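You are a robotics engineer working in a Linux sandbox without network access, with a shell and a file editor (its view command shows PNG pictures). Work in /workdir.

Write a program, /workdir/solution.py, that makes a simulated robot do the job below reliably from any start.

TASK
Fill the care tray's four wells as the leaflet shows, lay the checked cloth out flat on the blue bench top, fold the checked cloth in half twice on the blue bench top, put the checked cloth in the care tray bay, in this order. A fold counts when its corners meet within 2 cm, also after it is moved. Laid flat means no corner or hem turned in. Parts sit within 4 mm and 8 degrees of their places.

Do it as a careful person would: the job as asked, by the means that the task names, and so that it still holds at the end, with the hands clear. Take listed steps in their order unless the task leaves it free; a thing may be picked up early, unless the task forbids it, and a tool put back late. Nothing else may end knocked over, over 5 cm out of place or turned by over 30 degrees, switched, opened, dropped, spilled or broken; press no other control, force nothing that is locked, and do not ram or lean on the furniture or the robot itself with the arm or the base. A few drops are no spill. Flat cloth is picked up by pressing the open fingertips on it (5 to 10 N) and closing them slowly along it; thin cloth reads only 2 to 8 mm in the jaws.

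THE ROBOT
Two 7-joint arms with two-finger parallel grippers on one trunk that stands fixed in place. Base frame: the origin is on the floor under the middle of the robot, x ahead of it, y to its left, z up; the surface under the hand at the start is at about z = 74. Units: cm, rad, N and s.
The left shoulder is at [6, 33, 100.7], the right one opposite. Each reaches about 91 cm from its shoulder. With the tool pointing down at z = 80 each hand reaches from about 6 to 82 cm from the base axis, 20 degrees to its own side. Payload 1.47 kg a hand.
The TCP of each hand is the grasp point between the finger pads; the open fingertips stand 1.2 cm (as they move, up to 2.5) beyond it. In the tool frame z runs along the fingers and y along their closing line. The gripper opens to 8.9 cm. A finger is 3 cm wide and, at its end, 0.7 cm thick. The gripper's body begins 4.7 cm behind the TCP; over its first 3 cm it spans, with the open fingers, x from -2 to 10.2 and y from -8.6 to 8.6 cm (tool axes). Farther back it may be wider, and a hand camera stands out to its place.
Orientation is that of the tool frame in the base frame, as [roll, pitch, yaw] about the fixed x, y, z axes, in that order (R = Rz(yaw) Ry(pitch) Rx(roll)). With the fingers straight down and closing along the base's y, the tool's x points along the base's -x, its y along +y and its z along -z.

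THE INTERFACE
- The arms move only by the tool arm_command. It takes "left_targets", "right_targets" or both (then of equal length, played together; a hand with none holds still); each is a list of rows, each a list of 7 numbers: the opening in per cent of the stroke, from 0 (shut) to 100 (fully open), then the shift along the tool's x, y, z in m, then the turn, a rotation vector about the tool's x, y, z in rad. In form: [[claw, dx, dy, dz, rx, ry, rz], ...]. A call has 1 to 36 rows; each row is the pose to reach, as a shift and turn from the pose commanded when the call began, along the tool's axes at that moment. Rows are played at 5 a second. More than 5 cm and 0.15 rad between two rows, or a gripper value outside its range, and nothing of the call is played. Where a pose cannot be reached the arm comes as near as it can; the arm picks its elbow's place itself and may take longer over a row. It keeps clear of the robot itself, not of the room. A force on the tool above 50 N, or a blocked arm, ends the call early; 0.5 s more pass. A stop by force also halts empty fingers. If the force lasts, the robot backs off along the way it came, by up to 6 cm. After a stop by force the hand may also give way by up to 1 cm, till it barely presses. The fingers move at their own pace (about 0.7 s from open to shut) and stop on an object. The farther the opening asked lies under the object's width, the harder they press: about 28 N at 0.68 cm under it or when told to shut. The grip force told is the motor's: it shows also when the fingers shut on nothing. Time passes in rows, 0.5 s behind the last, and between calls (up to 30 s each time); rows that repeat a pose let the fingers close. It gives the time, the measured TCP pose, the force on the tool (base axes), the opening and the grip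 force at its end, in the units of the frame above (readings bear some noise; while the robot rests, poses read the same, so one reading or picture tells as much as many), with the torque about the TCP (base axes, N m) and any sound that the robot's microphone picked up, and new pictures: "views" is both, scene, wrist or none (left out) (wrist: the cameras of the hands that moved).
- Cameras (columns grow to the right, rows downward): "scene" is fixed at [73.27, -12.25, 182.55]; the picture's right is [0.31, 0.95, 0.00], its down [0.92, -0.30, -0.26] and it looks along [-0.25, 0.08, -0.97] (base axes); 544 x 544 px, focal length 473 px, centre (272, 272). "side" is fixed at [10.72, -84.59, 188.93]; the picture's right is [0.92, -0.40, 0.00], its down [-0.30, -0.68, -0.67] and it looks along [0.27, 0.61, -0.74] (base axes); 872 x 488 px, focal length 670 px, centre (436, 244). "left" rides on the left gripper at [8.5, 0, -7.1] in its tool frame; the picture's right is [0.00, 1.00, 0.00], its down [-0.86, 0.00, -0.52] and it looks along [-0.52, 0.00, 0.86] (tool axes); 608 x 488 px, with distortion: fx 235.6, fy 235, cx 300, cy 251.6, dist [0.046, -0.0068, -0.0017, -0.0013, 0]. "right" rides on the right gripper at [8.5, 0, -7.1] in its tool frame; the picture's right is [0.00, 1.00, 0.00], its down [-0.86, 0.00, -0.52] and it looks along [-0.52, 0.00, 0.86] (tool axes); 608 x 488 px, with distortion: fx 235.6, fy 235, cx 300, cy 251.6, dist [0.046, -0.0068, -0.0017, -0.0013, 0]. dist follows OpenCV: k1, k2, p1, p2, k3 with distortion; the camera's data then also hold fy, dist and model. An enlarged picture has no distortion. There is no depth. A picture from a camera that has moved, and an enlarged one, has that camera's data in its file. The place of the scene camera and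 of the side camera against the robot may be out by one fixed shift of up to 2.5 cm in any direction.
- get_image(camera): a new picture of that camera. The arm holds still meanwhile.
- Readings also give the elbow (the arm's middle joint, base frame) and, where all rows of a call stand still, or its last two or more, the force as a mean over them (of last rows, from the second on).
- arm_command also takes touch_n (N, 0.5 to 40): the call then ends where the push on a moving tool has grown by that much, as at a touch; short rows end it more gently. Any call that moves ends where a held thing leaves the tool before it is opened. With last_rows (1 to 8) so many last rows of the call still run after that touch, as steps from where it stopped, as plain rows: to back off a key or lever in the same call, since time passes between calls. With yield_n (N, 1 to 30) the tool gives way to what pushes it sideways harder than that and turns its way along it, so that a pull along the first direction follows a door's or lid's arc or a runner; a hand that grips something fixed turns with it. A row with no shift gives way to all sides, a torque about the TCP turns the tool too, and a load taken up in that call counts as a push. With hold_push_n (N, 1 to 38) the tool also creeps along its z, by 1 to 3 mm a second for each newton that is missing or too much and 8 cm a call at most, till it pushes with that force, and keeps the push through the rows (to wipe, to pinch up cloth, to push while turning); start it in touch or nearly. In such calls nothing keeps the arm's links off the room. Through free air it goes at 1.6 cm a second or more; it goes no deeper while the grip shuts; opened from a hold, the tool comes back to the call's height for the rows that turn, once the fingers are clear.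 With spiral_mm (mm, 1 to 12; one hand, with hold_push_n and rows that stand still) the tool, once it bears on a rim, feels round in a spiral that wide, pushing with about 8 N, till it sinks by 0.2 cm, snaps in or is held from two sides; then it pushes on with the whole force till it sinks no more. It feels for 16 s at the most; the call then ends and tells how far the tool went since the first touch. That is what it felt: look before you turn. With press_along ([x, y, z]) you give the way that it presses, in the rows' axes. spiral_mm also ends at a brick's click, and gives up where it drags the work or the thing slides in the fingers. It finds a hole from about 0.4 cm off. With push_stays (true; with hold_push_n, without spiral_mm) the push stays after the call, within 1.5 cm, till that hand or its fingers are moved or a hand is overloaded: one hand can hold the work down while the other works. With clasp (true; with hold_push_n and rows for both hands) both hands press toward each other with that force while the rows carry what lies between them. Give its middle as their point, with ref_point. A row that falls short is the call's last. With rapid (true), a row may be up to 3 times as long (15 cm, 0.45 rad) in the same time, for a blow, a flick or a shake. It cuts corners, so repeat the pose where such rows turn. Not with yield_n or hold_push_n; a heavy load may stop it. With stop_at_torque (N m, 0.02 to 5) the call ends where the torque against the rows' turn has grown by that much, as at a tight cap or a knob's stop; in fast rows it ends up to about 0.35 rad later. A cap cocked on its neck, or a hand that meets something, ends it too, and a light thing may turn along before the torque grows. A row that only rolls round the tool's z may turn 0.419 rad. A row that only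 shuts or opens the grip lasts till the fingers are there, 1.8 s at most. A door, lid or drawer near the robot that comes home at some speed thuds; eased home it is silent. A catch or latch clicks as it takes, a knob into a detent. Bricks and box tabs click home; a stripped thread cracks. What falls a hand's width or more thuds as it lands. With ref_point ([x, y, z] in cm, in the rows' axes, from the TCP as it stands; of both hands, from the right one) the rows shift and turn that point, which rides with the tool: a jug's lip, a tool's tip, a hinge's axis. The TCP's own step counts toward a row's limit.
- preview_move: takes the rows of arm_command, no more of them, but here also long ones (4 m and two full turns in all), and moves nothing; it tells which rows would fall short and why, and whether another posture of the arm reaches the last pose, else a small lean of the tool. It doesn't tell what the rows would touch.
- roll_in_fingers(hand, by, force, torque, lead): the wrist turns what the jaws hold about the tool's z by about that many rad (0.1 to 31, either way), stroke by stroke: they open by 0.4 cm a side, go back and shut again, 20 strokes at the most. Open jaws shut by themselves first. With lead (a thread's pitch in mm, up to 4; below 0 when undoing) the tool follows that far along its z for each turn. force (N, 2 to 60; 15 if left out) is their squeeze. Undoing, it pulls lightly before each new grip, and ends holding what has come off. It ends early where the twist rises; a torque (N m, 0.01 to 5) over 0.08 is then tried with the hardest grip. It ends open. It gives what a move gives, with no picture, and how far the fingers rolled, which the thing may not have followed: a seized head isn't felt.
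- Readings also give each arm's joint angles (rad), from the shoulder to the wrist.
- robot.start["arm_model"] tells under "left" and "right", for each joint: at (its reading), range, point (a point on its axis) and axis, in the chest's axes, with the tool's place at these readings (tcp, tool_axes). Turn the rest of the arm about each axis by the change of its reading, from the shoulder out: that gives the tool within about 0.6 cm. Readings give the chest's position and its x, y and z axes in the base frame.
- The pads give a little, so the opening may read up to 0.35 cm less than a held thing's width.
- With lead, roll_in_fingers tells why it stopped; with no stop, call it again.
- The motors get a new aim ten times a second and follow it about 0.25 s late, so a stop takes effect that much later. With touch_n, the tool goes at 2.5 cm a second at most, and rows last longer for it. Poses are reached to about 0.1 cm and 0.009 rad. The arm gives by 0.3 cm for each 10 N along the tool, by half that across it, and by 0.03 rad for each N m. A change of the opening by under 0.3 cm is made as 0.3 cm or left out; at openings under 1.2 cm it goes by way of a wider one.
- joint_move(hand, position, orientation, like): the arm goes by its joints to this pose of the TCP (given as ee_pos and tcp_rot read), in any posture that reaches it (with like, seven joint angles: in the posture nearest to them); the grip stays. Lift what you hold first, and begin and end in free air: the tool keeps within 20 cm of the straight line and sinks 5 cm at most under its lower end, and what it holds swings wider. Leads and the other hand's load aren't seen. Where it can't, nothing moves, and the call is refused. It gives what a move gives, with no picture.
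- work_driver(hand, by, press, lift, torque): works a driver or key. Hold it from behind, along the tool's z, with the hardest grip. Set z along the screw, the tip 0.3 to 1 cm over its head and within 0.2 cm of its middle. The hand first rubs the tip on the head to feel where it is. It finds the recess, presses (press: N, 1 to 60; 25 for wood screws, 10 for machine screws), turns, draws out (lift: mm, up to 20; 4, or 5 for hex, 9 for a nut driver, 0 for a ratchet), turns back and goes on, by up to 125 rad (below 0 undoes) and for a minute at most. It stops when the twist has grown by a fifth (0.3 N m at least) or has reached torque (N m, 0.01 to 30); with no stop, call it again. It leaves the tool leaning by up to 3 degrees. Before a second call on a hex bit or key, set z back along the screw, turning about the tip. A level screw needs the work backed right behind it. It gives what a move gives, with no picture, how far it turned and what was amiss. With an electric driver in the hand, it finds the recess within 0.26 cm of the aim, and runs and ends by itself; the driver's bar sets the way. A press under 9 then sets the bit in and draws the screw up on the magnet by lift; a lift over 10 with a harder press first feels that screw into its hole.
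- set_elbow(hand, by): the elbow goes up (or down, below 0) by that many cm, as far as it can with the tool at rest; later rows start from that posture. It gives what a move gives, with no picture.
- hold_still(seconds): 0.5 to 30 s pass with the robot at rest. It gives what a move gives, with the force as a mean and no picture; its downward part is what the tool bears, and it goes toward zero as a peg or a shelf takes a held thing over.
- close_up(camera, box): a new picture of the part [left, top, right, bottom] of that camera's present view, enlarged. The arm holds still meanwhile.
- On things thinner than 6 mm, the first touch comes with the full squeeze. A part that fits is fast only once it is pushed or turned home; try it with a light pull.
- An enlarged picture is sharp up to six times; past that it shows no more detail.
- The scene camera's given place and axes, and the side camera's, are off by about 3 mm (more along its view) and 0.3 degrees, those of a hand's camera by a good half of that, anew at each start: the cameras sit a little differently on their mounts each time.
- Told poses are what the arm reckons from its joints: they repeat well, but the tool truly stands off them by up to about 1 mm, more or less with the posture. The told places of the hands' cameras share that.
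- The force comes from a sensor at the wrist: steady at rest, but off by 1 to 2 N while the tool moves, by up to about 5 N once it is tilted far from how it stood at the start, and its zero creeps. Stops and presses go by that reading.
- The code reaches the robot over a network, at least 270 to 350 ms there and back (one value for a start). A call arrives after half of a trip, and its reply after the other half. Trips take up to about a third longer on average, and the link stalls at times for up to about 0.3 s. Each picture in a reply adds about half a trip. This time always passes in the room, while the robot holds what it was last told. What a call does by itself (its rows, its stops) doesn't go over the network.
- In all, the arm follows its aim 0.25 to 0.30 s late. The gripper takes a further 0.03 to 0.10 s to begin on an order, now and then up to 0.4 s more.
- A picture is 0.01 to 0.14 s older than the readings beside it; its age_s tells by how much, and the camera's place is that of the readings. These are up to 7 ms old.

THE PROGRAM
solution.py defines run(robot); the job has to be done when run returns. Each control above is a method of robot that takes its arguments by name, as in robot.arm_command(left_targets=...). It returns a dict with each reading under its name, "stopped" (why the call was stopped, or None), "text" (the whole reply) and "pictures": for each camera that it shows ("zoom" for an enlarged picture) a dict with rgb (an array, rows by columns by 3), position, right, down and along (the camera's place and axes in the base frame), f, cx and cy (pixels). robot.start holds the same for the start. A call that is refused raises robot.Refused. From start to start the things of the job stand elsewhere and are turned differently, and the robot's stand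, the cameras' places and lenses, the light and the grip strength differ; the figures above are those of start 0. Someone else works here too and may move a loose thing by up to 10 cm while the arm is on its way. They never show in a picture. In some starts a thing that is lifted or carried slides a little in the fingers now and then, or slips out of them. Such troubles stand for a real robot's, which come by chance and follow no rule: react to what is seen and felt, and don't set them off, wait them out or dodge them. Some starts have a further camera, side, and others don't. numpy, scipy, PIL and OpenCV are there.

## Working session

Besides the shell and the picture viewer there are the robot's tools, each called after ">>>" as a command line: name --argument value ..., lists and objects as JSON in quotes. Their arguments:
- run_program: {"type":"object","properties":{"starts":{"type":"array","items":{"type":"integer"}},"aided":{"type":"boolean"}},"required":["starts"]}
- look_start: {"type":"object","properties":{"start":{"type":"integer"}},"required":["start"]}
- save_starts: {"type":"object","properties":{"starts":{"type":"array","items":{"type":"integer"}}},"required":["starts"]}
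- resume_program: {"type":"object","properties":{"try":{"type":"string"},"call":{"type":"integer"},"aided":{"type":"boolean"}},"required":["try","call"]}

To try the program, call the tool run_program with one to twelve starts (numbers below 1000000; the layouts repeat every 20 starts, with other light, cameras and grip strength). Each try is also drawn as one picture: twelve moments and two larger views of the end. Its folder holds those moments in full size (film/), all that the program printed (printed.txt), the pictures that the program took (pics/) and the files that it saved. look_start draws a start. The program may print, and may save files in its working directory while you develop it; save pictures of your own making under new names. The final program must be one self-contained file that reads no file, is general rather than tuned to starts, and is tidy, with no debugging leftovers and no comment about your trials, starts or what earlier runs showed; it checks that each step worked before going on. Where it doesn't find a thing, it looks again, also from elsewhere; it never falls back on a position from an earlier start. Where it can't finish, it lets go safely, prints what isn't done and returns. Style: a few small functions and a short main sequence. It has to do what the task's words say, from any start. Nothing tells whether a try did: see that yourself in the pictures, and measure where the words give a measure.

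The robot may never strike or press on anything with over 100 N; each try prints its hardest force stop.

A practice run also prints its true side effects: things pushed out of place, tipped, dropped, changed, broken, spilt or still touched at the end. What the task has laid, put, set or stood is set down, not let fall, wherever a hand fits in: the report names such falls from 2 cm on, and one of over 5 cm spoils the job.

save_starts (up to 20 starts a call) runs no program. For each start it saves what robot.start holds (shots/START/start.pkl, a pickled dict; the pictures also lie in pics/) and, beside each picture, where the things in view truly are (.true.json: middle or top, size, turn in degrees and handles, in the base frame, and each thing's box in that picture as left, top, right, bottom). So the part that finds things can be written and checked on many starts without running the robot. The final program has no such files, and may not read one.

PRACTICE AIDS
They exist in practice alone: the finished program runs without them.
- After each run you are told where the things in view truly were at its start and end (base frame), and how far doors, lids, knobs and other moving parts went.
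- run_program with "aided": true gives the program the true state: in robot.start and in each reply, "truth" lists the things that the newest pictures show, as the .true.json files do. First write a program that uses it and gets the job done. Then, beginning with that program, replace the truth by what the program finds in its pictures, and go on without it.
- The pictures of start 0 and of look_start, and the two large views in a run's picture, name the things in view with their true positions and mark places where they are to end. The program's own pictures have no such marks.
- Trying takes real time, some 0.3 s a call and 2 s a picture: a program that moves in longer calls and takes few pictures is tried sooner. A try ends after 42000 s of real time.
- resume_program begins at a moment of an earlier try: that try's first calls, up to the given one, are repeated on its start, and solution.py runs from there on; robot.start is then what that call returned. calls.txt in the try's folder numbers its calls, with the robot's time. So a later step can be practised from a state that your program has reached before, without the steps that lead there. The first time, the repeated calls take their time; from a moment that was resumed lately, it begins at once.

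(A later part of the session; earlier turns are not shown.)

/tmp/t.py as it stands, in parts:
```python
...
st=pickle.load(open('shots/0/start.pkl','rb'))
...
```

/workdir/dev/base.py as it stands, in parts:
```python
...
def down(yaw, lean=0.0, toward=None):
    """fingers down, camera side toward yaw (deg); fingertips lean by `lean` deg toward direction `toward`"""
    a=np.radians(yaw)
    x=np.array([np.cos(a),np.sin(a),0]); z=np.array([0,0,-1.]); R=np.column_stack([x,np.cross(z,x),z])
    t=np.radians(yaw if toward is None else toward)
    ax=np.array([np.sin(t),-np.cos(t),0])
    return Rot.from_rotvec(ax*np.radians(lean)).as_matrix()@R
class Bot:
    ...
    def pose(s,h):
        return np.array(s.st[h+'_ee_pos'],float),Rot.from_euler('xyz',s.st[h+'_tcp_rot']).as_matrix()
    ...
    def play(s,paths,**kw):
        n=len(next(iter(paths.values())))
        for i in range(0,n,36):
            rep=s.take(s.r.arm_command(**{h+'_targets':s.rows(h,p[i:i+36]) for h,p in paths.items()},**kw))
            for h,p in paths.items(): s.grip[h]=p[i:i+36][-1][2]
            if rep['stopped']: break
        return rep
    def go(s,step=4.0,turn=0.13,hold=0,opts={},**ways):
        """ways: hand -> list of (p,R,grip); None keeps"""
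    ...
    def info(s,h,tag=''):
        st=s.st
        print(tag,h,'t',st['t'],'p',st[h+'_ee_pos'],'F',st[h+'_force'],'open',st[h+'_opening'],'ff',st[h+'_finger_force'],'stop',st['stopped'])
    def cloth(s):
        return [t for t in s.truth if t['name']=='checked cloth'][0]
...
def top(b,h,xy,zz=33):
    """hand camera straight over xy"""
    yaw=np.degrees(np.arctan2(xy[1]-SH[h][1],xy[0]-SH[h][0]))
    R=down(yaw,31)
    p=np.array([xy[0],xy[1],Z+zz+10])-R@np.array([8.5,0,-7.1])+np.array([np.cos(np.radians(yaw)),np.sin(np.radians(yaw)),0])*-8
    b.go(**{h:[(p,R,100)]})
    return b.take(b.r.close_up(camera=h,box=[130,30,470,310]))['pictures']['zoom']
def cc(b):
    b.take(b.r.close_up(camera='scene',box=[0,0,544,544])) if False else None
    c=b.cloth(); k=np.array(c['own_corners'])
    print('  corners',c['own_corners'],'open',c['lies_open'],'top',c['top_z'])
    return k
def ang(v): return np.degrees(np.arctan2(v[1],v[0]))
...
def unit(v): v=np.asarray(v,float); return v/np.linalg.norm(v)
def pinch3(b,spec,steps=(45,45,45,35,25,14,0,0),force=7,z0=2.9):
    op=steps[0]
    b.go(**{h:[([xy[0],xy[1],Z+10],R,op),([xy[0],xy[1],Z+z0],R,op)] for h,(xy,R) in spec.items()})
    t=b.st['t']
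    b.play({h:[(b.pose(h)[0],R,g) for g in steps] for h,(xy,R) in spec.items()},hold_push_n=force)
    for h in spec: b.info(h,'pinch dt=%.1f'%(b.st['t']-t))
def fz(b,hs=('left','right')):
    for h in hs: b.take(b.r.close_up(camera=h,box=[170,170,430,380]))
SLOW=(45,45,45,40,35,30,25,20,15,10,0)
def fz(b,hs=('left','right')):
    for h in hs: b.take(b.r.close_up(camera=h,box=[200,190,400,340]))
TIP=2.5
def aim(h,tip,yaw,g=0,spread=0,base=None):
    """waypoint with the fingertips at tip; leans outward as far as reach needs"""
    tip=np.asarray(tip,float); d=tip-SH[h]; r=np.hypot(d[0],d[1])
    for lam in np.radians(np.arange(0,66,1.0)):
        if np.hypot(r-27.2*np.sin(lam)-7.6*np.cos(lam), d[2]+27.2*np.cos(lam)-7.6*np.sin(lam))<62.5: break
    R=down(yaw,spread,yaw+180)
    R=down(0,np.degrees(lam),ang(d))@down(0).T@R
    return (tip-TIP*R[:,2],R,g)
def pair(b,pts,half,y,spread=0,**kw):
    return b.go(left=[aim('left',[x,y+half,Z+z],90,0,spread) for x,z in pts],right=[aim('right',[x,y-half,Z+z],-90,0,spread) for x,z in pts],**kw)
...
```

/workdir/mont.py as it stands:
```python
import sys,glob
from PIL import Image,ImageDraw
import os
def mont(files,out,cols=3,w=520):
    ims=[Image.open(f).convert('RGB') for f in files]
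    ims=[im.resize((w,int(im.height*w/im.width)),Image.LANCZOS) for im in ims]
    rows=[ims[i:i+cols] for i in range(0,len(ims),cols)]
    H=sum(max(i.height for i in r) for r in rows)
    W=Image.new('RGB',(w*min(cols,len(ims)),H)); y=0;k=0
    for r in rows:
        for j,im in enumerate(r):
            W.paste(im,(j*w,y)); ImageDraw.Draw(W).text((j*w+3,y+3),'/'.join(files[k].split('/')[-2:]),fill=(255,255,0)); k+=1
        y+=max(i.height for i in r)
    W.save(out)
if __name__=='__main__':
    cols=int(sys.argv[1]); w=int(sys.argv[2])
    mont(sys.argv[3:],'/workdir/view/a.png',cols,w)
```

View /workdir/view/a.png

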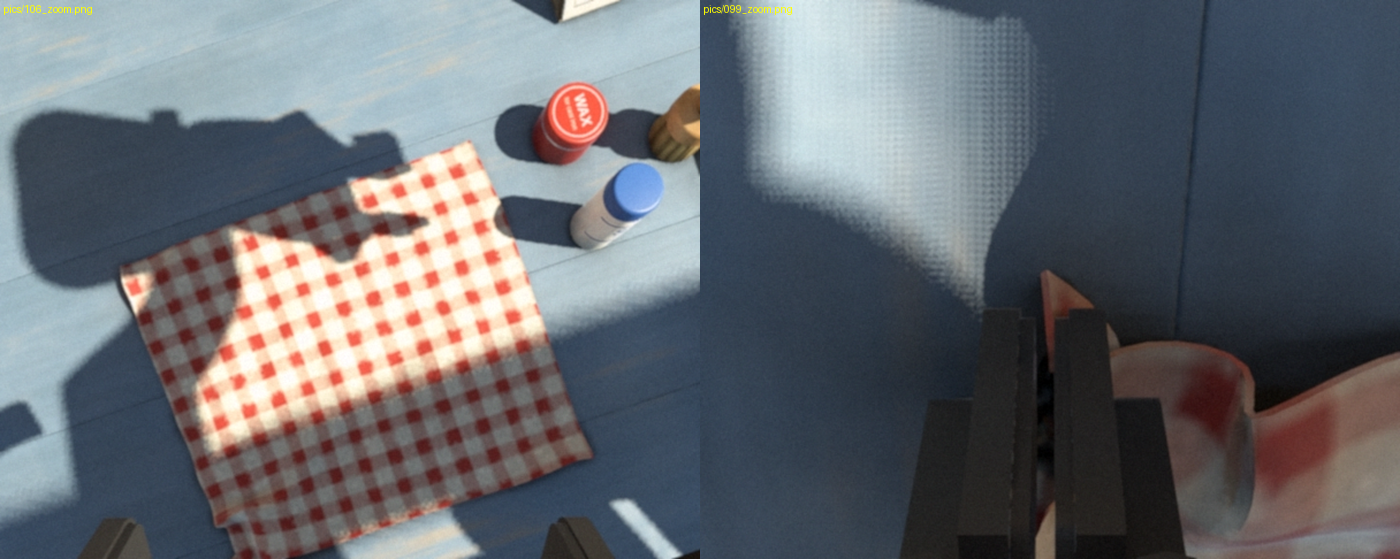

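```bash
cd /workdir && ls && cat dev/base.py && cat dev/kin.py && cat dev/e1.py && cat mk.sh last.sh
```

```text
dev
last.sh
mk.sh
mont.py
pics
runs
shots
solution.py
start0
view
import numpy as np, cv2, pickle
from scipy.spatial.transform import Rotation as Rot, Slerp
from PIL import Image
SH={'left':np.array([6,33,100.7]),'right':np.array([6,-33,100.7])}
Z=74.0
def down(yaw, lean=0.0, toward=None):
    """fingers down, camera side toward yaw (deg); fingertips lean by `lean` deg toward direction `toward`"""
    a=np.radians(yaw)
    x=np.array([np.cos(a),np.sin(a),0]); z=np.array([0,0,-1.]); R=np.column_stack([x,np.cross(z,x),z])
    t=np.radians(yaw if toward is None else toward)
    ax=np.array([np.sin(t),-np.cos(t),0])
    return Rot.from_rotvec(ax*np.radians(lean)).as_matrix()@R
class Bot:
    def __init__(s,robot):
        s.r=robot; s.st=robot.start; s.grip={}
        for h in ('left','right'):
            o=s.st[h+'_opening']; s.grip[h]=0 if o<1.2 else min(100,o/8.88*100)
        s.truth=robot.start.get('truth')
    def take(s,rep):
        if 'left_ee_pos' in rep: s.st=rep
        if rep.get('truth'): s.truth=rep['truth']
        return rep
    def pose(s,h):
        return np.array(s.st[h+'_ee_pos'],float),Rot.from_euler('xyz',s.st[h+'_tcp_rot']).as_matrix()
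    def rows(s,h,path):
        p0,R0=s.pose(h)
        return [[float(g),*(R0.T@(p-p0)/100).tolist(),*Rot.from_matrix(R0.T@R).as_rotvec().tolist()] for p,R,g in path]
    def play(s,paths,**kw):
        n=len(next(iter(paths.values())))
        for i in range(0,n,36):
            rep=s.take(s.r.arm_command(**{h+'_targets':s.rows(h,p[i:i+36]) for h,p in paths.items()},**kw))
            for h,p in paths.items(): s.grip[h]=p[i:i+36][-1][2]
            if rep['stopped']: break
        return rep
    def go(s,step=4.0,turn=0.13,hold=0,opts={},**ways):
        """ways: hand -> list of (p,R,grip); None keeps"""
        cur={h:(*s.pose(h),s.grip[h]) for h in ways}; paths={h:[] for h in ways}
        for k in range(len(next(iter(ways.values())))):
            nxt={}
            for h,w in ways.items():
                w=list(w[k])+[None]*3
                nxt[h]=tuple(c if v is None else (np.asarray(v,float)) for c,v in zip(cur[h],w))
            n=1
            for h in ways:
                n=max(n,int(np.ceil(np.linalg.norm(nxt[h][0]-cur[h][0])/step)),int(np.ceil(Rot.from_matrix(cur[h][1].T@nxt[h][1]).magnitude()/turn)))
            for h in ways:
                rv=Rot.from_matrix(cur[h][1].T@nxt[h][1]).as_rotvec()
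                for i in range(1,n+1):
                    f=i/n
                    paths[h].append((cur[h][0]+f*(nxt[h][0]-cur[h][0]),cur[h][1]@Rot.from_rotvec(rv*f).as_matrix(),float(cur[h][2]+f*(nxt[h][2]-cur[h][2]))))
            cur=nxt
        for h in ways: paths[h]+= [paths[h][-1]]*hold
        return s.play(paths,**opts)
    def info(s,h,tag=''):
        st=s.st
        print(tag,h,'t',st['t'],'p',st[h+'_ee_pos'],'F',st[h+'_force'],'open',st[h+'_opening'],'ff',st[h+'_finger_force'],'stop',st['stopped'])
    def cloth(s):
        return [t for t in s.truth if t['name']=='checked cloth'][0]
    def pic(s,cam):
        return s.take(s.r.get_image(camera=cam))['pictures'][cam]
    def zoom(s,cam,P,half):
        c=s.r.start['pictures'][cam] if cam in s.r.start['pictures'] else None
        if c is None:
            if not hasattr(s,'cams'): s.cams={}
            if cam not in s.cams: s.cams[cam]=s.pic(cam)
            c=s.cams[cam]
        d=np.asarray(P,float)-c['position']; w=d@c['along']
        u=c['cx']+c['f']*(d@c['right'])/w; v=c['cy']+c['f']*(d@c['down'])/w; k=c['f']*half/w
        H,W=c['rgb'].shape[:2]
        box=[max(0,u-k),max(0,v-k),min(W,u+k),min(H,v+k)]
        return s.take(s.r.close_up(camera=cam,box=[int(b) for b in box]))['pictures']['zoom']
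    def pinch(s,h,xy,R,opening=40,force=7,n=8):
        s.go(**{h:[([xy[0],xy[1],Z+10],R,opening),([xy[0],xy[1],Z+4.5],R,opening)]})
        s.go(step=0.5,opts=dict(touch_n=3),**{h:[([xy[0],xy[1],Z+0.5],R,opening)]}); s.info(h,'touch')
        p,R=s.pose(h)
        path=[(p,R,opening)]*3+[(p,R,opening*(1-i/n)) for i in range(1,n+1)]+[(p,R,0)]*2
        s.play({h:path},hold_push_n=force); s.info(h,'pinch')
def top(b,h,xy,zz=33):
    """hand camera straight over xy"""
    yaw=np.degrees(np.arctan2(xy[1]-SH[h][1],xy[0]-SH[h][0]))
    R=down(yaw,31)
    p=np.array([xy[0],xy[1],Z+zz+10])-R@np.array([8.5,0,-7.1])+np.array([np.cos(np.radians(yaw)),np.sin(np.radians(yaw)),0])*-8
    b.go(**{h:[(p,R,100)]})
    return b.take(b.r.close_up(camera=h,box=[130,30,470,310]))['pictures']['zoom']
def cc(b):
    b.take(b.r.close_up(camera='scene',box=[0,0,544,544])) if False else None
    c=b.cloth(); k=np.array(c['own_corners'])
    print('  corners',c['own_corners'],'open',c['lies_open'],'top',c['top_z'])
    return k
def ang(v): return np.degrees(np.arctan2(v[1],v[0]))
def wrap(a): return (a+180)%360-180
def near_yaw(a,ref): return ref+(a-ref+90)%180-90
def radial(h,xy): return ang(np.asarray(xy)[:2]-SH[h][:2])
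def pinch2(b,spec,opening=50,force=7,n=10):
    """spec: hand -> (xy,R)"""
    b.go(**{h:[([xy[0],xy[1],Z+12],R,opening),([xy[0],xy[1],Z+3.6],R,opening)] for h,(xy,R) in spec.items()})
    for h,(xy,R) in spec.items():
        b.go(step=0.5,opts=dict(touch_n=3),**{h:[([xy[0],xy[1],Z+0.5],R,opening)]})
        p,_=b.pose(h)
        path=[(p,R,opening)]*3+[(p,R,opening*(1-i/n)) for i in range(1,n+1)]+[(p,R,0)]*2
        b.play({h:path},hold_push_n=force); b.info(h,'pinch z0=%.2f'%p[2])
def jm(b,h,p,R):
    q,e=Kin(b.r.start if 'arm_model' in b.r.start else ST0,h).ik(np.array(p,float),R)
    return b.take(b.r.joint_move(hand=h,position=list(map(float,p)),orientation=Rot.from_matrix(R).as_euler('xyz').tolist(),like=q.tolist()))
def unit(v): v=np.asarray(v,float); return v/np.linalg.norm(v)
def pinch3(b,spec,steps=(45,45,45,35,25,14,0,0),force=7,z0=2.9):
    op=steps[0]
    b.go(**{h:[([xy[0],xy[1],Z+10],R,op),([xy[0],xy[1],Z+z0],R,op)] for h,(xy,R) in spec.items()})
    t=b.st['t']
    b.play({h:[(b.pose(h)[0],R,g) for g in steps] for h,(xy,R) in spec.items()},hold_push_n=force)
    for h in spec: b.info(h,'pinch dt=%.1f'%(b.st['t']-t))
def fz(b,hs=('left','right')):
    for h in hs: b.take(b.r.close_up(camera=h,box=[170,170,430,380]))
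SLOW=(45,45,45,40,35,30,25,20,15,10,0)
def fz(b,hs=('left','right')):
    for h in hs: b.take(b.r.close_up(camera=h,box=[200,190,400,340]))
TIP=2.5
def aim(h,tip,yaw,g=0,spread=0,base=None):
    """waypoint with the fingertips at tip; leans outward as far as reach needs"""
    tip=np.asarray(tip,float); d=tip-SH[h]; r=np.hypot(d[0],d[1])
    for lam in np.radians(np.arange(0,66,1.0)):
        if np.hypot(r-27.2*np.sin(lam)-7.6*np.cos(lam), d[2]+27.2*np.cos(lam)-7.6*np.sin(lam))<62.5: break
    R=down(yaw,spread,yaw+180)
    R=down(0,np.degrees(lam),ang(d))@down(0).T@R
    return (tip-TIP*R[:,2],R,g)
def pair(b,pts,half,y,spread=0,**kw):
    return b.go(left=[aim('left',[x,y+half,Z+z],90,0,spread) for x,z in pts],right=[aim('right',[x,y-half,Z+z],-90,0,spread) for x,z in pts],**kw)
def tip(b,h):
    p,R=b.pose(h); return p+TIP*R[:,2]
def letgo(b,hs=('left','right'),up=10):
    b.go(**{h:[(None,None,25),(None,None,50)] for h in hs},hold=1)
    b.go(step=2,**{h:[(b.pose(h)[0]+[0,0,up],)] for h in hs})
class Kin:
    def __init__(s,start,h):
        m=start['arm_model'][h]; c=np.array(start['chest position'])
        s.at=np.array(m['at']); s.lim=np.array(m['range']); s.pt=np.array(m['point'])+c; s.ax=np.array(m['axis']); s.ax/=np.linalg.norm(s.ax,axis=1)[:,None]
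        s.p=np.array(m['tcp'])+c; s.R=Rot.from_matrix(np.array(m['tool_axes']).T).as_matrix(); s.h=h
    def fk(s,q):
        R=np.eye(3); t=np.zeros(3); pts=[]; axs=[]
        Rs=Rot.from_rotvec(s.ax*(q-s.at)[:,None]).as_matrix()
        for i in range(7):
            pts.append(R@s.pt[i]+t); axs.append(R@s.ax[i])
            t=t+R@(s.pt[i]-Rs[i]@s.pt[i]); R=R@Rs[i]
        return R@s.p+t,R@s.R,np.array(pts),np.array(axs)
    def ik(s,p,R,q=None):
        if q is None:
            a=np.arctan2(p[1]-s.pt[0][1],p[0]-s.pt[0][0]); sg=s.ax[0][2]
            y=(np.arctan2(R[1,0],R[0,0])-a+np.pi)%(2*np.pi)-np.pi
            q=np.array([a*sg,0,0,1.6,0,1.5,-y*sg])
        q=np.array(q,float)
        for it in range(80):
            pp,RR,pts,axs=s.fk(q)
            e=np.r_[(p-pp)/30,Rot.from_matrix(R@RR.T).as_rotvec()]
            J=np.vstack([np.cross(axs,pp-pts).T/30,axs.T])
            Ji=J.T@np.linalg.inv(J@J.T+1e-3*np.eye(6))
            n=np.zeros(7); n[2]=-0.3*q[2]
            dq=Ji@e+(np.eye(7)-Ji@J)@n*(it<50)
            q=np.clip(q+dq*min(1,0.3/(np.abs(dq).max()+1e-9)),s.lim[:,0]+0.05,s.lim[:,1]-0.05)
            if np.abs(dq).max()<1e-3: break
        return q,np.linalg.norm(e)*30
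def edge(b,kl,kr):
    e=unit(kl-kr); n=np.array([e[1],-e[0]])  # n points into the cloth
    spec={'left':(kl-1.7*e+2.4*n,down(ang(e))),'right':(kr+1.7*e+2.4*n,down(ang(-e)))}
    b.go(left=[([*spec['left'][0],Z+15],spec['left'][1],45)],right=[([*spec['right'][0],Z+15],spec['right'][1],45)])
    pinch3(b,spec,steps=SLOW+(0,),force=6)
    assert min(b.st['left_opening'],b.st['right_opening'])>0.1
    return np.linalg.norm(spec['left'][0]-spec['right'][0])/2
def run(robot):
    b=Bot(robot)
    k=cc(b)[:,:2]
    w=edge(b,k[0],k[1])-0.1
    pair(b,[(40,6),(46,20),(58,32),(70,32),(70,29.5)],w,20,step=2.5,hold=4); b.info('left'); b.info('right'); cc(b)
    pair(b,[(64,27),(38,4),(34,1.2),(30,0.5)],w,20,step=1.5); cc(b); fz(b)
    letgo(b)
    b.go(right=[([45,-10,Z+25],down(-90),45)])
    top(b,'left',(45,20)); k=cc(b)[:,:2]
    assert b.cloth()['lies_open']>0.93
    w=edge(b,k[0],k[1])-0.1
    pair(b,[(32,6),(36,20),(40,32),(29,32),(29,29.5)],w,20,step=2.5,hold=4); cc(b)
    pair(b,[(35,27),(54,11),(58,9)],w,20,step=1.5); k=cc(b); b.pic('left'); b.pic('right')
    x=(k[2,0]+k[3,0])/2; y=(k[2,1]+k[3,1])/2
    pair(b,[(x+20,13),(x+13,13),(x+6,7),(x+3,2.5),(x+2.4,0.8)],w,y,step=1.5); cc(b); fz(b)
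    letgo(b)
    b.go(right=[([45,-10,Z+25],down(-90),45)])
    top(b,'left',(40,20)); k=cc(b)[:,:2]
#!/bin/bash
cat "$@" > /workdir/solution.py
#!/bin/bash
# montage of the newest run's pictures: last.sh cols width [pattern]
cd /workdir; d=$(ls -d runs/* | sort -V | tail -1); python3 mont.py $1 $2 $(ls $d/pics/*${3}*.png | grep -v /000_); echo $d; date
```

View /workdir/start0/pics/000_scene.png

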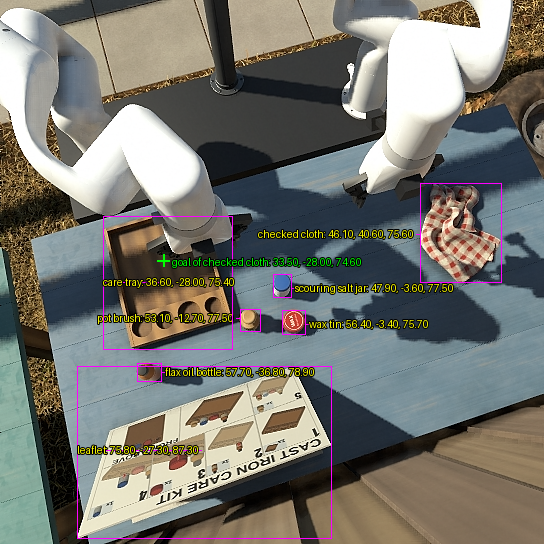

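```bash
cd /workdir
cat > dev/e2.py <<'E'
def edge(b,kl,kr):
    e=unit(kl-kr); n=np.array([e[1],-e[0]])  # n points into the cloth
    spec={'left':(kl-1.7*e+2.4*n,down(ang(e))),'right':(kr+1.7*e+2.4*n,down(ang(-e)))}
    b.go(left=[([*spec['left'][0],Z+15],spec['left'][1],45)],right=[([*spec['right'][0],Z+15],spec['right'][1],45)])
    pinch3(b,spec,steps=SLOW+(0,),force=6)
    assert min(b.st['left_opening'],b.st['right_opening'])>0.1
    return np.linalg.norm(spec['left'][0]-spec['right'][0])/2
def unpinch(b,hs=('left','right'),force=3):
    b.play({h:[(*b.pose(h),g) for g in (0,0,0,0,14,20,27,34,41,48,48)] for h in hs},hold_push_n=force)
    for h in hs: b.info(h,'unpinch')
    b.go(step=2,**{h:[(b.pose(h)[0]+[0,0,10],)] for h in hs})
def way(h,tip,yaw,tilt=0,head=0,g=0):
    """tilt: wrist leads toward heading"""
    p,R,g=aim(h,tip,yaw,g)
    R=down(0,tilt,head+180)@down(0).T@R
    return (np.asarray(tip)-TIP*R[:,2],R,g)
def run(robot):
    b=Bot(robot)
    k=cc(b)[:,:2]
    w=edge(b,k[0],k[1])-0.1
    pair(b,[(40,6),(46,20),(54,35),(71,35),(71,33)],w,18,step=3,hold=4); cc(b)
    pair(b,[(57,25),(35,3),(31,0.6)],w,18,step=2); cc(b); fz(b)
    unpinch(b)
    b.go(right=[([45,-15,Z+25],down(-90),45)])
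    top(b,'left',(45,18)); k=cc(b)[:,:2]
    assert b.cloth()['lies_open']>0.92
    L=(k[0]+k[3])/2; Rr=(k[1]+k[2])/2
    if L[1]-Rr[1]<20: L=(k[0]+k[2])/2; Rr=(k[1]+k[3])/2
    e=unit(L-Rr)
    spec={'left':(L-2.0*e,down(ang(e))),'right':(Rr+2.0*e,down(ang(-e)))}
    b.go(left=[([*spec['left'][0],Z+15],spec['left'][1],45)],right=[([*spec['right'][0],Z+15],spec['right'][1],45)])
    pinch3(b,spec,steps=SLOW+(0,),force=6)
    w=np.linalg.norm(L-Rr)/2-2.0; x,y=(L+Rr)/2
    pair(b,[(x,4),(x,19),(x+12,19),(x+12,17)],w,y,step=2.5,hold=3); cc(b); fz(b)
    pts=[(x+4,12.5,10),(x-7,2,25),(x-10,1.2,25)]
    b.go(step=2,left=[way('left',[a,y+w,Z+z],90,t,180) for a,z,t in pts],right=[way('right',[a,y-w,Z+z],-90,t,180) for a,z,t in pts]); cc(b)
    b.go(left=[(None,None,25)],right=[(None,None,25)],hold=2)
    b.go(step=2,**{h:[(b.pose(h)[0]-8*b.pose(h)[1][:,2],)] for h in ('left','right')})
    b.go(right=[([45,-15,Z+25],down(-90),45)])
    top(b,'left',(x,y)); k=cc(b)[:,:2]
E
./mk.sh dev/base.py dev/kin.py dev/e2.py
```

```text
(no output)
```

>>> resume_program --try "008_start0" --call 61 --aided true

```text
start 0: the program crashed; ended at 200 s after 12 calls; force stops 0; side effects: none; picture: runs/015_start0/film.png
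truly, at the start (base frame, cm): flax oil bottle middle [57.7, -36.8, 78.9], turned -12.0 degrees; wax tin middle [56.4, -3.4, 75.7], turned 177.0 degrees; scouring salt jar middle [47.9, -3.6, 77.5], turned -53.0 degrees; pot brush middle [53.1, -12.7, 77.5], turned 180.0 degrees; checked cloth middle [46.1, 40.6, 75.6], its own corners [[41.1, 45.5, 74.1], [33.6, 39.7, 74.9], [54.0, 40.8, 74.1], [52.5, 50.4, 74.1]], 29% lying open; blue bench top top [53.0, 5.0, 74.0], turned -90.0 degrees; care tray bay top [33.5, -28.0, 74.6], turned -90.0 degrees; care tray middle [36.6, -28.0, 75.4], turned -90.0 degrees; leaflet middle [75.8, -27.3, 87.3], turned -89.0 degrees
truly, at the end (base frame, cm): flax oil bottle middle [57.7, -36.8, 78.9], turned -12.0 degrees; wax tin middle [56.4, -3.4, 75.7], turned 177.0 degrees; scouring salt jar middle [47.9, -3.6, 77.5], turned -53.0 degrees; pot brush middle [53.1, -12.7, 77.5], turned 180.0 degrees; checked cloth middle [44.4, 17.2, 74.2], its own corners [[31.0, 34.9, 74.1], [31.9, 3.7, 74.1], [59.2, 0.5, 74.6], [60.9, 32.3, 75.4]], 92% lying open; blue bench top top [53.0, 5.0, 74.0], turned -90.0 degrees; care tray bay top [33.5, -28.0, 74.6], turned -90.0 degrees; care tray middle [36.6, -28.0, 75.4], turned -90.0 degrees; leaflet middle [75.8, -27.3, 87.3], turned -89.0 degrees
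  corners [[40.1, 37.1, 74.1], [33.8, 4.5, 74.1], [66.4, 2.9, 74.7], [63.4, 30.8, 74.3]] open 0.85 top 76.8
pinch dt=4.8 left t 173.4 p [42.3, 34.97, 76.65] F [-1.2, -1.0, 6.8] open 0.2 ff 19.1 stop None
pinch dt=4.8 right t 173.4 p [36.61, 5.82, 76.68] F [-0.6, 0.3, 5.4] open 0.28 ff 17.3 stop None
  corners [[70.9, 34.7, 106.6], [71.4, 1.8, 104.5], [75.3, 1.0, 79.0], [73.0, 31.6, 77.0]] open 0.12 top 108.0
  corners [[31.0, 34.8, 74.4], [32.3, 2.8, 74.1], [59.2, 0.4, 74.6], [60.9, 32.3, 75.4]] open 0.93 top 75.8
unpinch left t 191.4 p [31.05, 32.86, 76.62] F [-0.3, 0.0, 2.3] open 4.28 ff 0.4 stop None
unpinch right t 191.4 p [31.08, 3.23, 76.64] F [-0.6, 0.0, 2.3] open 4.24 ff 0.2 stop None
  corners [[31.0, 34.9, 74.1], [31.9, 3.7, 74.1], [59.2, 0.5, 74.6], [60.9, 32.3, 75.4]] open 0.92 top 75.7
Traceback (most recent call last):
  File "solution.py", line 186, in run
    assert b.cloth()['lies_open']>0.92
           ^^^^^^^^^^^^^^^^^^^^^^^^^^^
AssertionError
```

```bash
cd /workdir && ./last.sh 3 600; cat runs/015_start0/calls.txt | cut -c1-150
```

```text
runs/015_start0
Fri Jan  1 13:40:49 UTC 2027
1 3.1 s joint_move
2 8.2 s joint_move
3 8.6 s close_up
4 11.8 s arm_command
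5 13.9 s arm_command
6 18.6 s arm_command
7 18.9 s close_up
8 20.8 s arm_command
9 21.2 s get_image
10 25.8 s arm_command
11 26.1 s get_image
12 26.6 s get_image
13 27.2 s get_image
14 31.0 s arm_command
15 38.3 s arm_command
16 39.8 s arm_command
17 41.3 s arm_command
18 43.9 s arm_command
19 44.3 s close_up
20 47.1 s arm_command
21 49.2 s arm_command
22 55.0 s arm_command
23 55.4 s close_up
24 57.2 s arm_command
25 57.6 s get_image
26 61.9 s arm_command
27 62.2 s get_image
28 62.8 s get_image
29 66.6 s arm_command
30 74.7 s arm_command
31 76.6 s arm_command
32 78.1 s arm_command
33 79.6 s arm_command
34 82.1 s arm_command
35 82.4 s close_up
36 85.5 s arm_command
37 89.7 s arm_command
38 95.8 s arm_command
39 104.7 s arm_command
40 110.2 s arm_command
41 120.7 s arm_command
42 121.0 s close_up
43 121.5 s close_up
44 122.7 s arm_command
45 128.3 s arm_command
46 128.6 s get_image
47 129.1 s get_image
48 132.4 s arm_command
49 134.3 s arm_command
50 136.3 s arm_command
51 136.7 s get_image
52 137.2 s get_image
53 138.7 s arm_command
54 144.2 s arm_command
55 144.6 s get_image
56 152.6 s arm_command
57 154.5 s arm_command
58 156.3 s arm_command
59 159.7 s arm_command
60 162.4 s arm_command
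61 162.7 s close_up
62 166.7 s arm_command
63 168.6 s arm_command
64 173.4 s arm_command
65 179.5 s arm_command
66 186.1 s arm_command
67 186.5 s close_up
68 187.0 s close_up
69 191.4 s arm_command
70 193.3 s arm_command
71 195.6 s arm_command
72 199.7 s arm_command
73 200.0 s close_up
```

View /workdir/view/a.png

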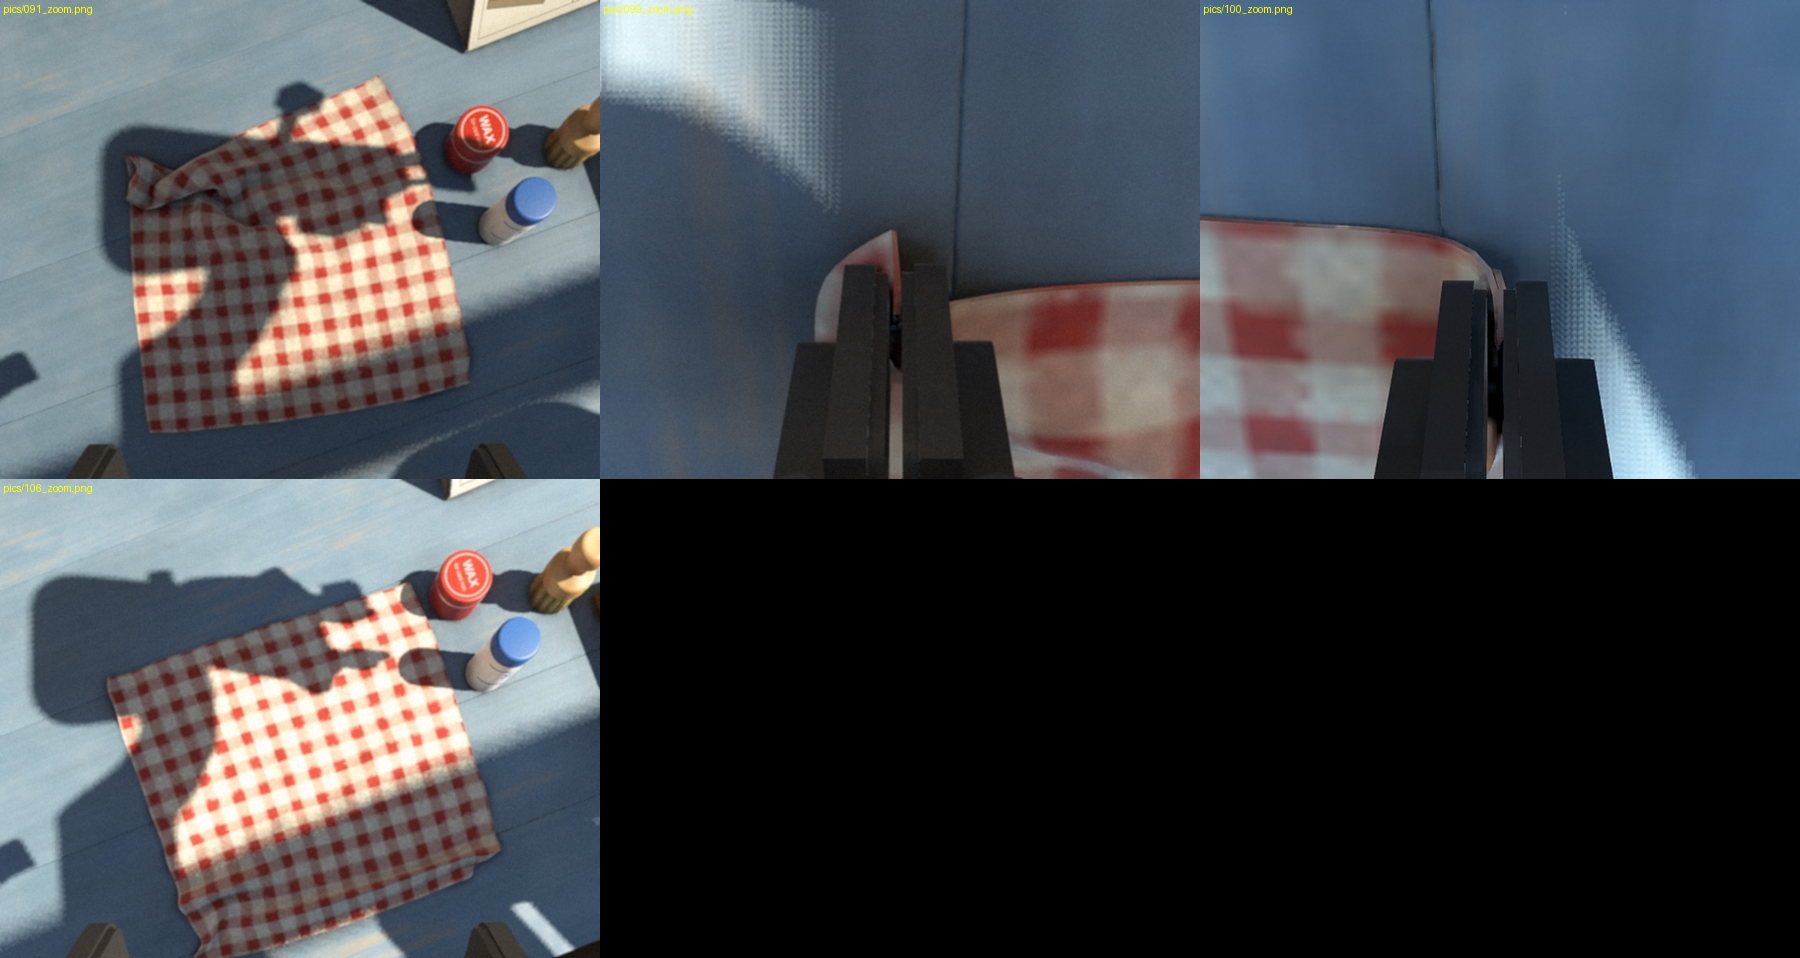

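View /workdir/runs/015_start0/film.png

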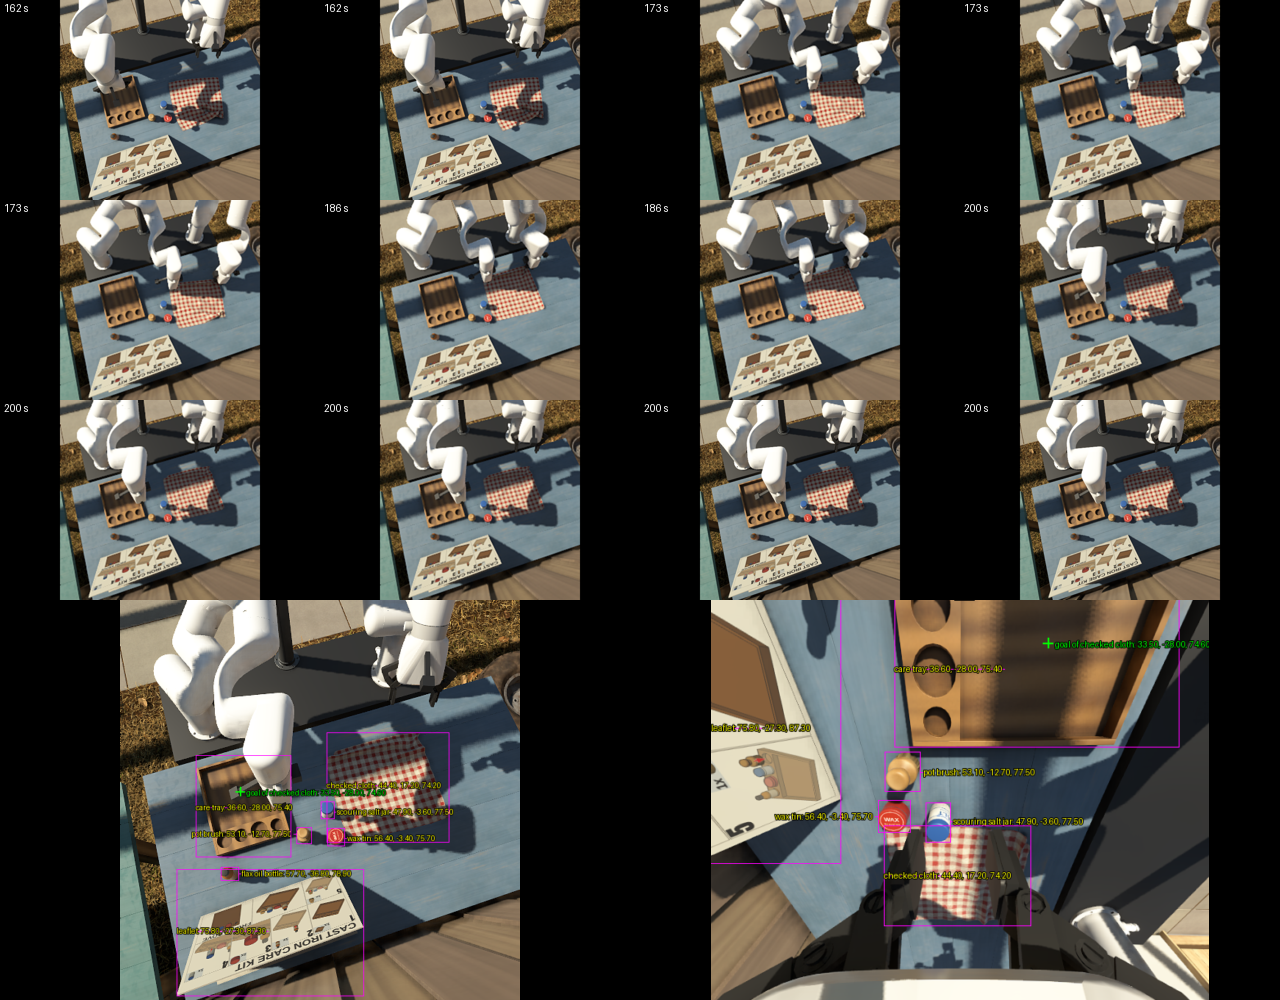

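```bash
cd /workdir && cat > dev/ortho.py <<'E'
import sys,json,numpy as np,cv2
from PIL import Image
def ortho(f,x0,x1,y0,y1,z=74.1,s=22):
    j=json.load(open(f[:-4]+'.json')); im=np.array(Image.open(f).convert('RGB'))
    X,Y=np.meshgrid(np.arange(x1,x0,-1/s),np.arange(y1,y0,-1/s),indexing='ij')
    d=np.stack([X,Y,np.full_like(X,z)],-1)-j['position']; w=d@j['along']
    u=j['cx']+j['f']*(d@j['right'])/w; v=j['cy']+j['f']*(d@j['down'])/w
    o=cv2.remap(im,(u-.5).astype('f4'),(v-.5).astype('f4'),cv2.INTER_CUBIC)
    o=(255*(o/255.)**0.7).astype('u1')
    for x in range(int(np.ceil(x0/5)*5),int(x1),5): r=int((x1-x)*s); cv2.line(o,(0,r),(14,r),(255,255,0)); cv2.putText(o,str(x),(16,r+4),0,.4,(255,255,0))
    for y in range(int(np.ceil(y0/5)*5),int(y1),5): c=int((y1-y)*s); cv2.line(o,(c,0),(c,14),(255,255,0)); cv2.putText(o,str(y),(c-8,26),0,.4,(255,255,0))
    return o
if __name__=='__main__':
    b=list(map(float,sys.argv[1:5])); fs=sys.argv[5:]
    s=min(22,1800/len(fs)/(b[3]-b[2]))
    Image.fromarray(np.hstack([ortho(f,*b,s=s) for f in fs])).save('/workdir/view/a.png')
E
cat runs/015_start0/pics/106_zoom.json | cut -c1-400; python3 dev/ortho.py 25 70 -5 42 runs/015_start0/pics/106_zoom.png
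```

```text
{"position": [37.65, 20.9, 117.01], "right": [-0.3604, -0.9328, -0.0], "down": [-0.9328, 0.3604, 0.0041], "along": [-0.0038, 0.0014, -1.0], "f": 420.6, "cx": 303.1, "cy": 381.9, "age_s": 0.102}
```

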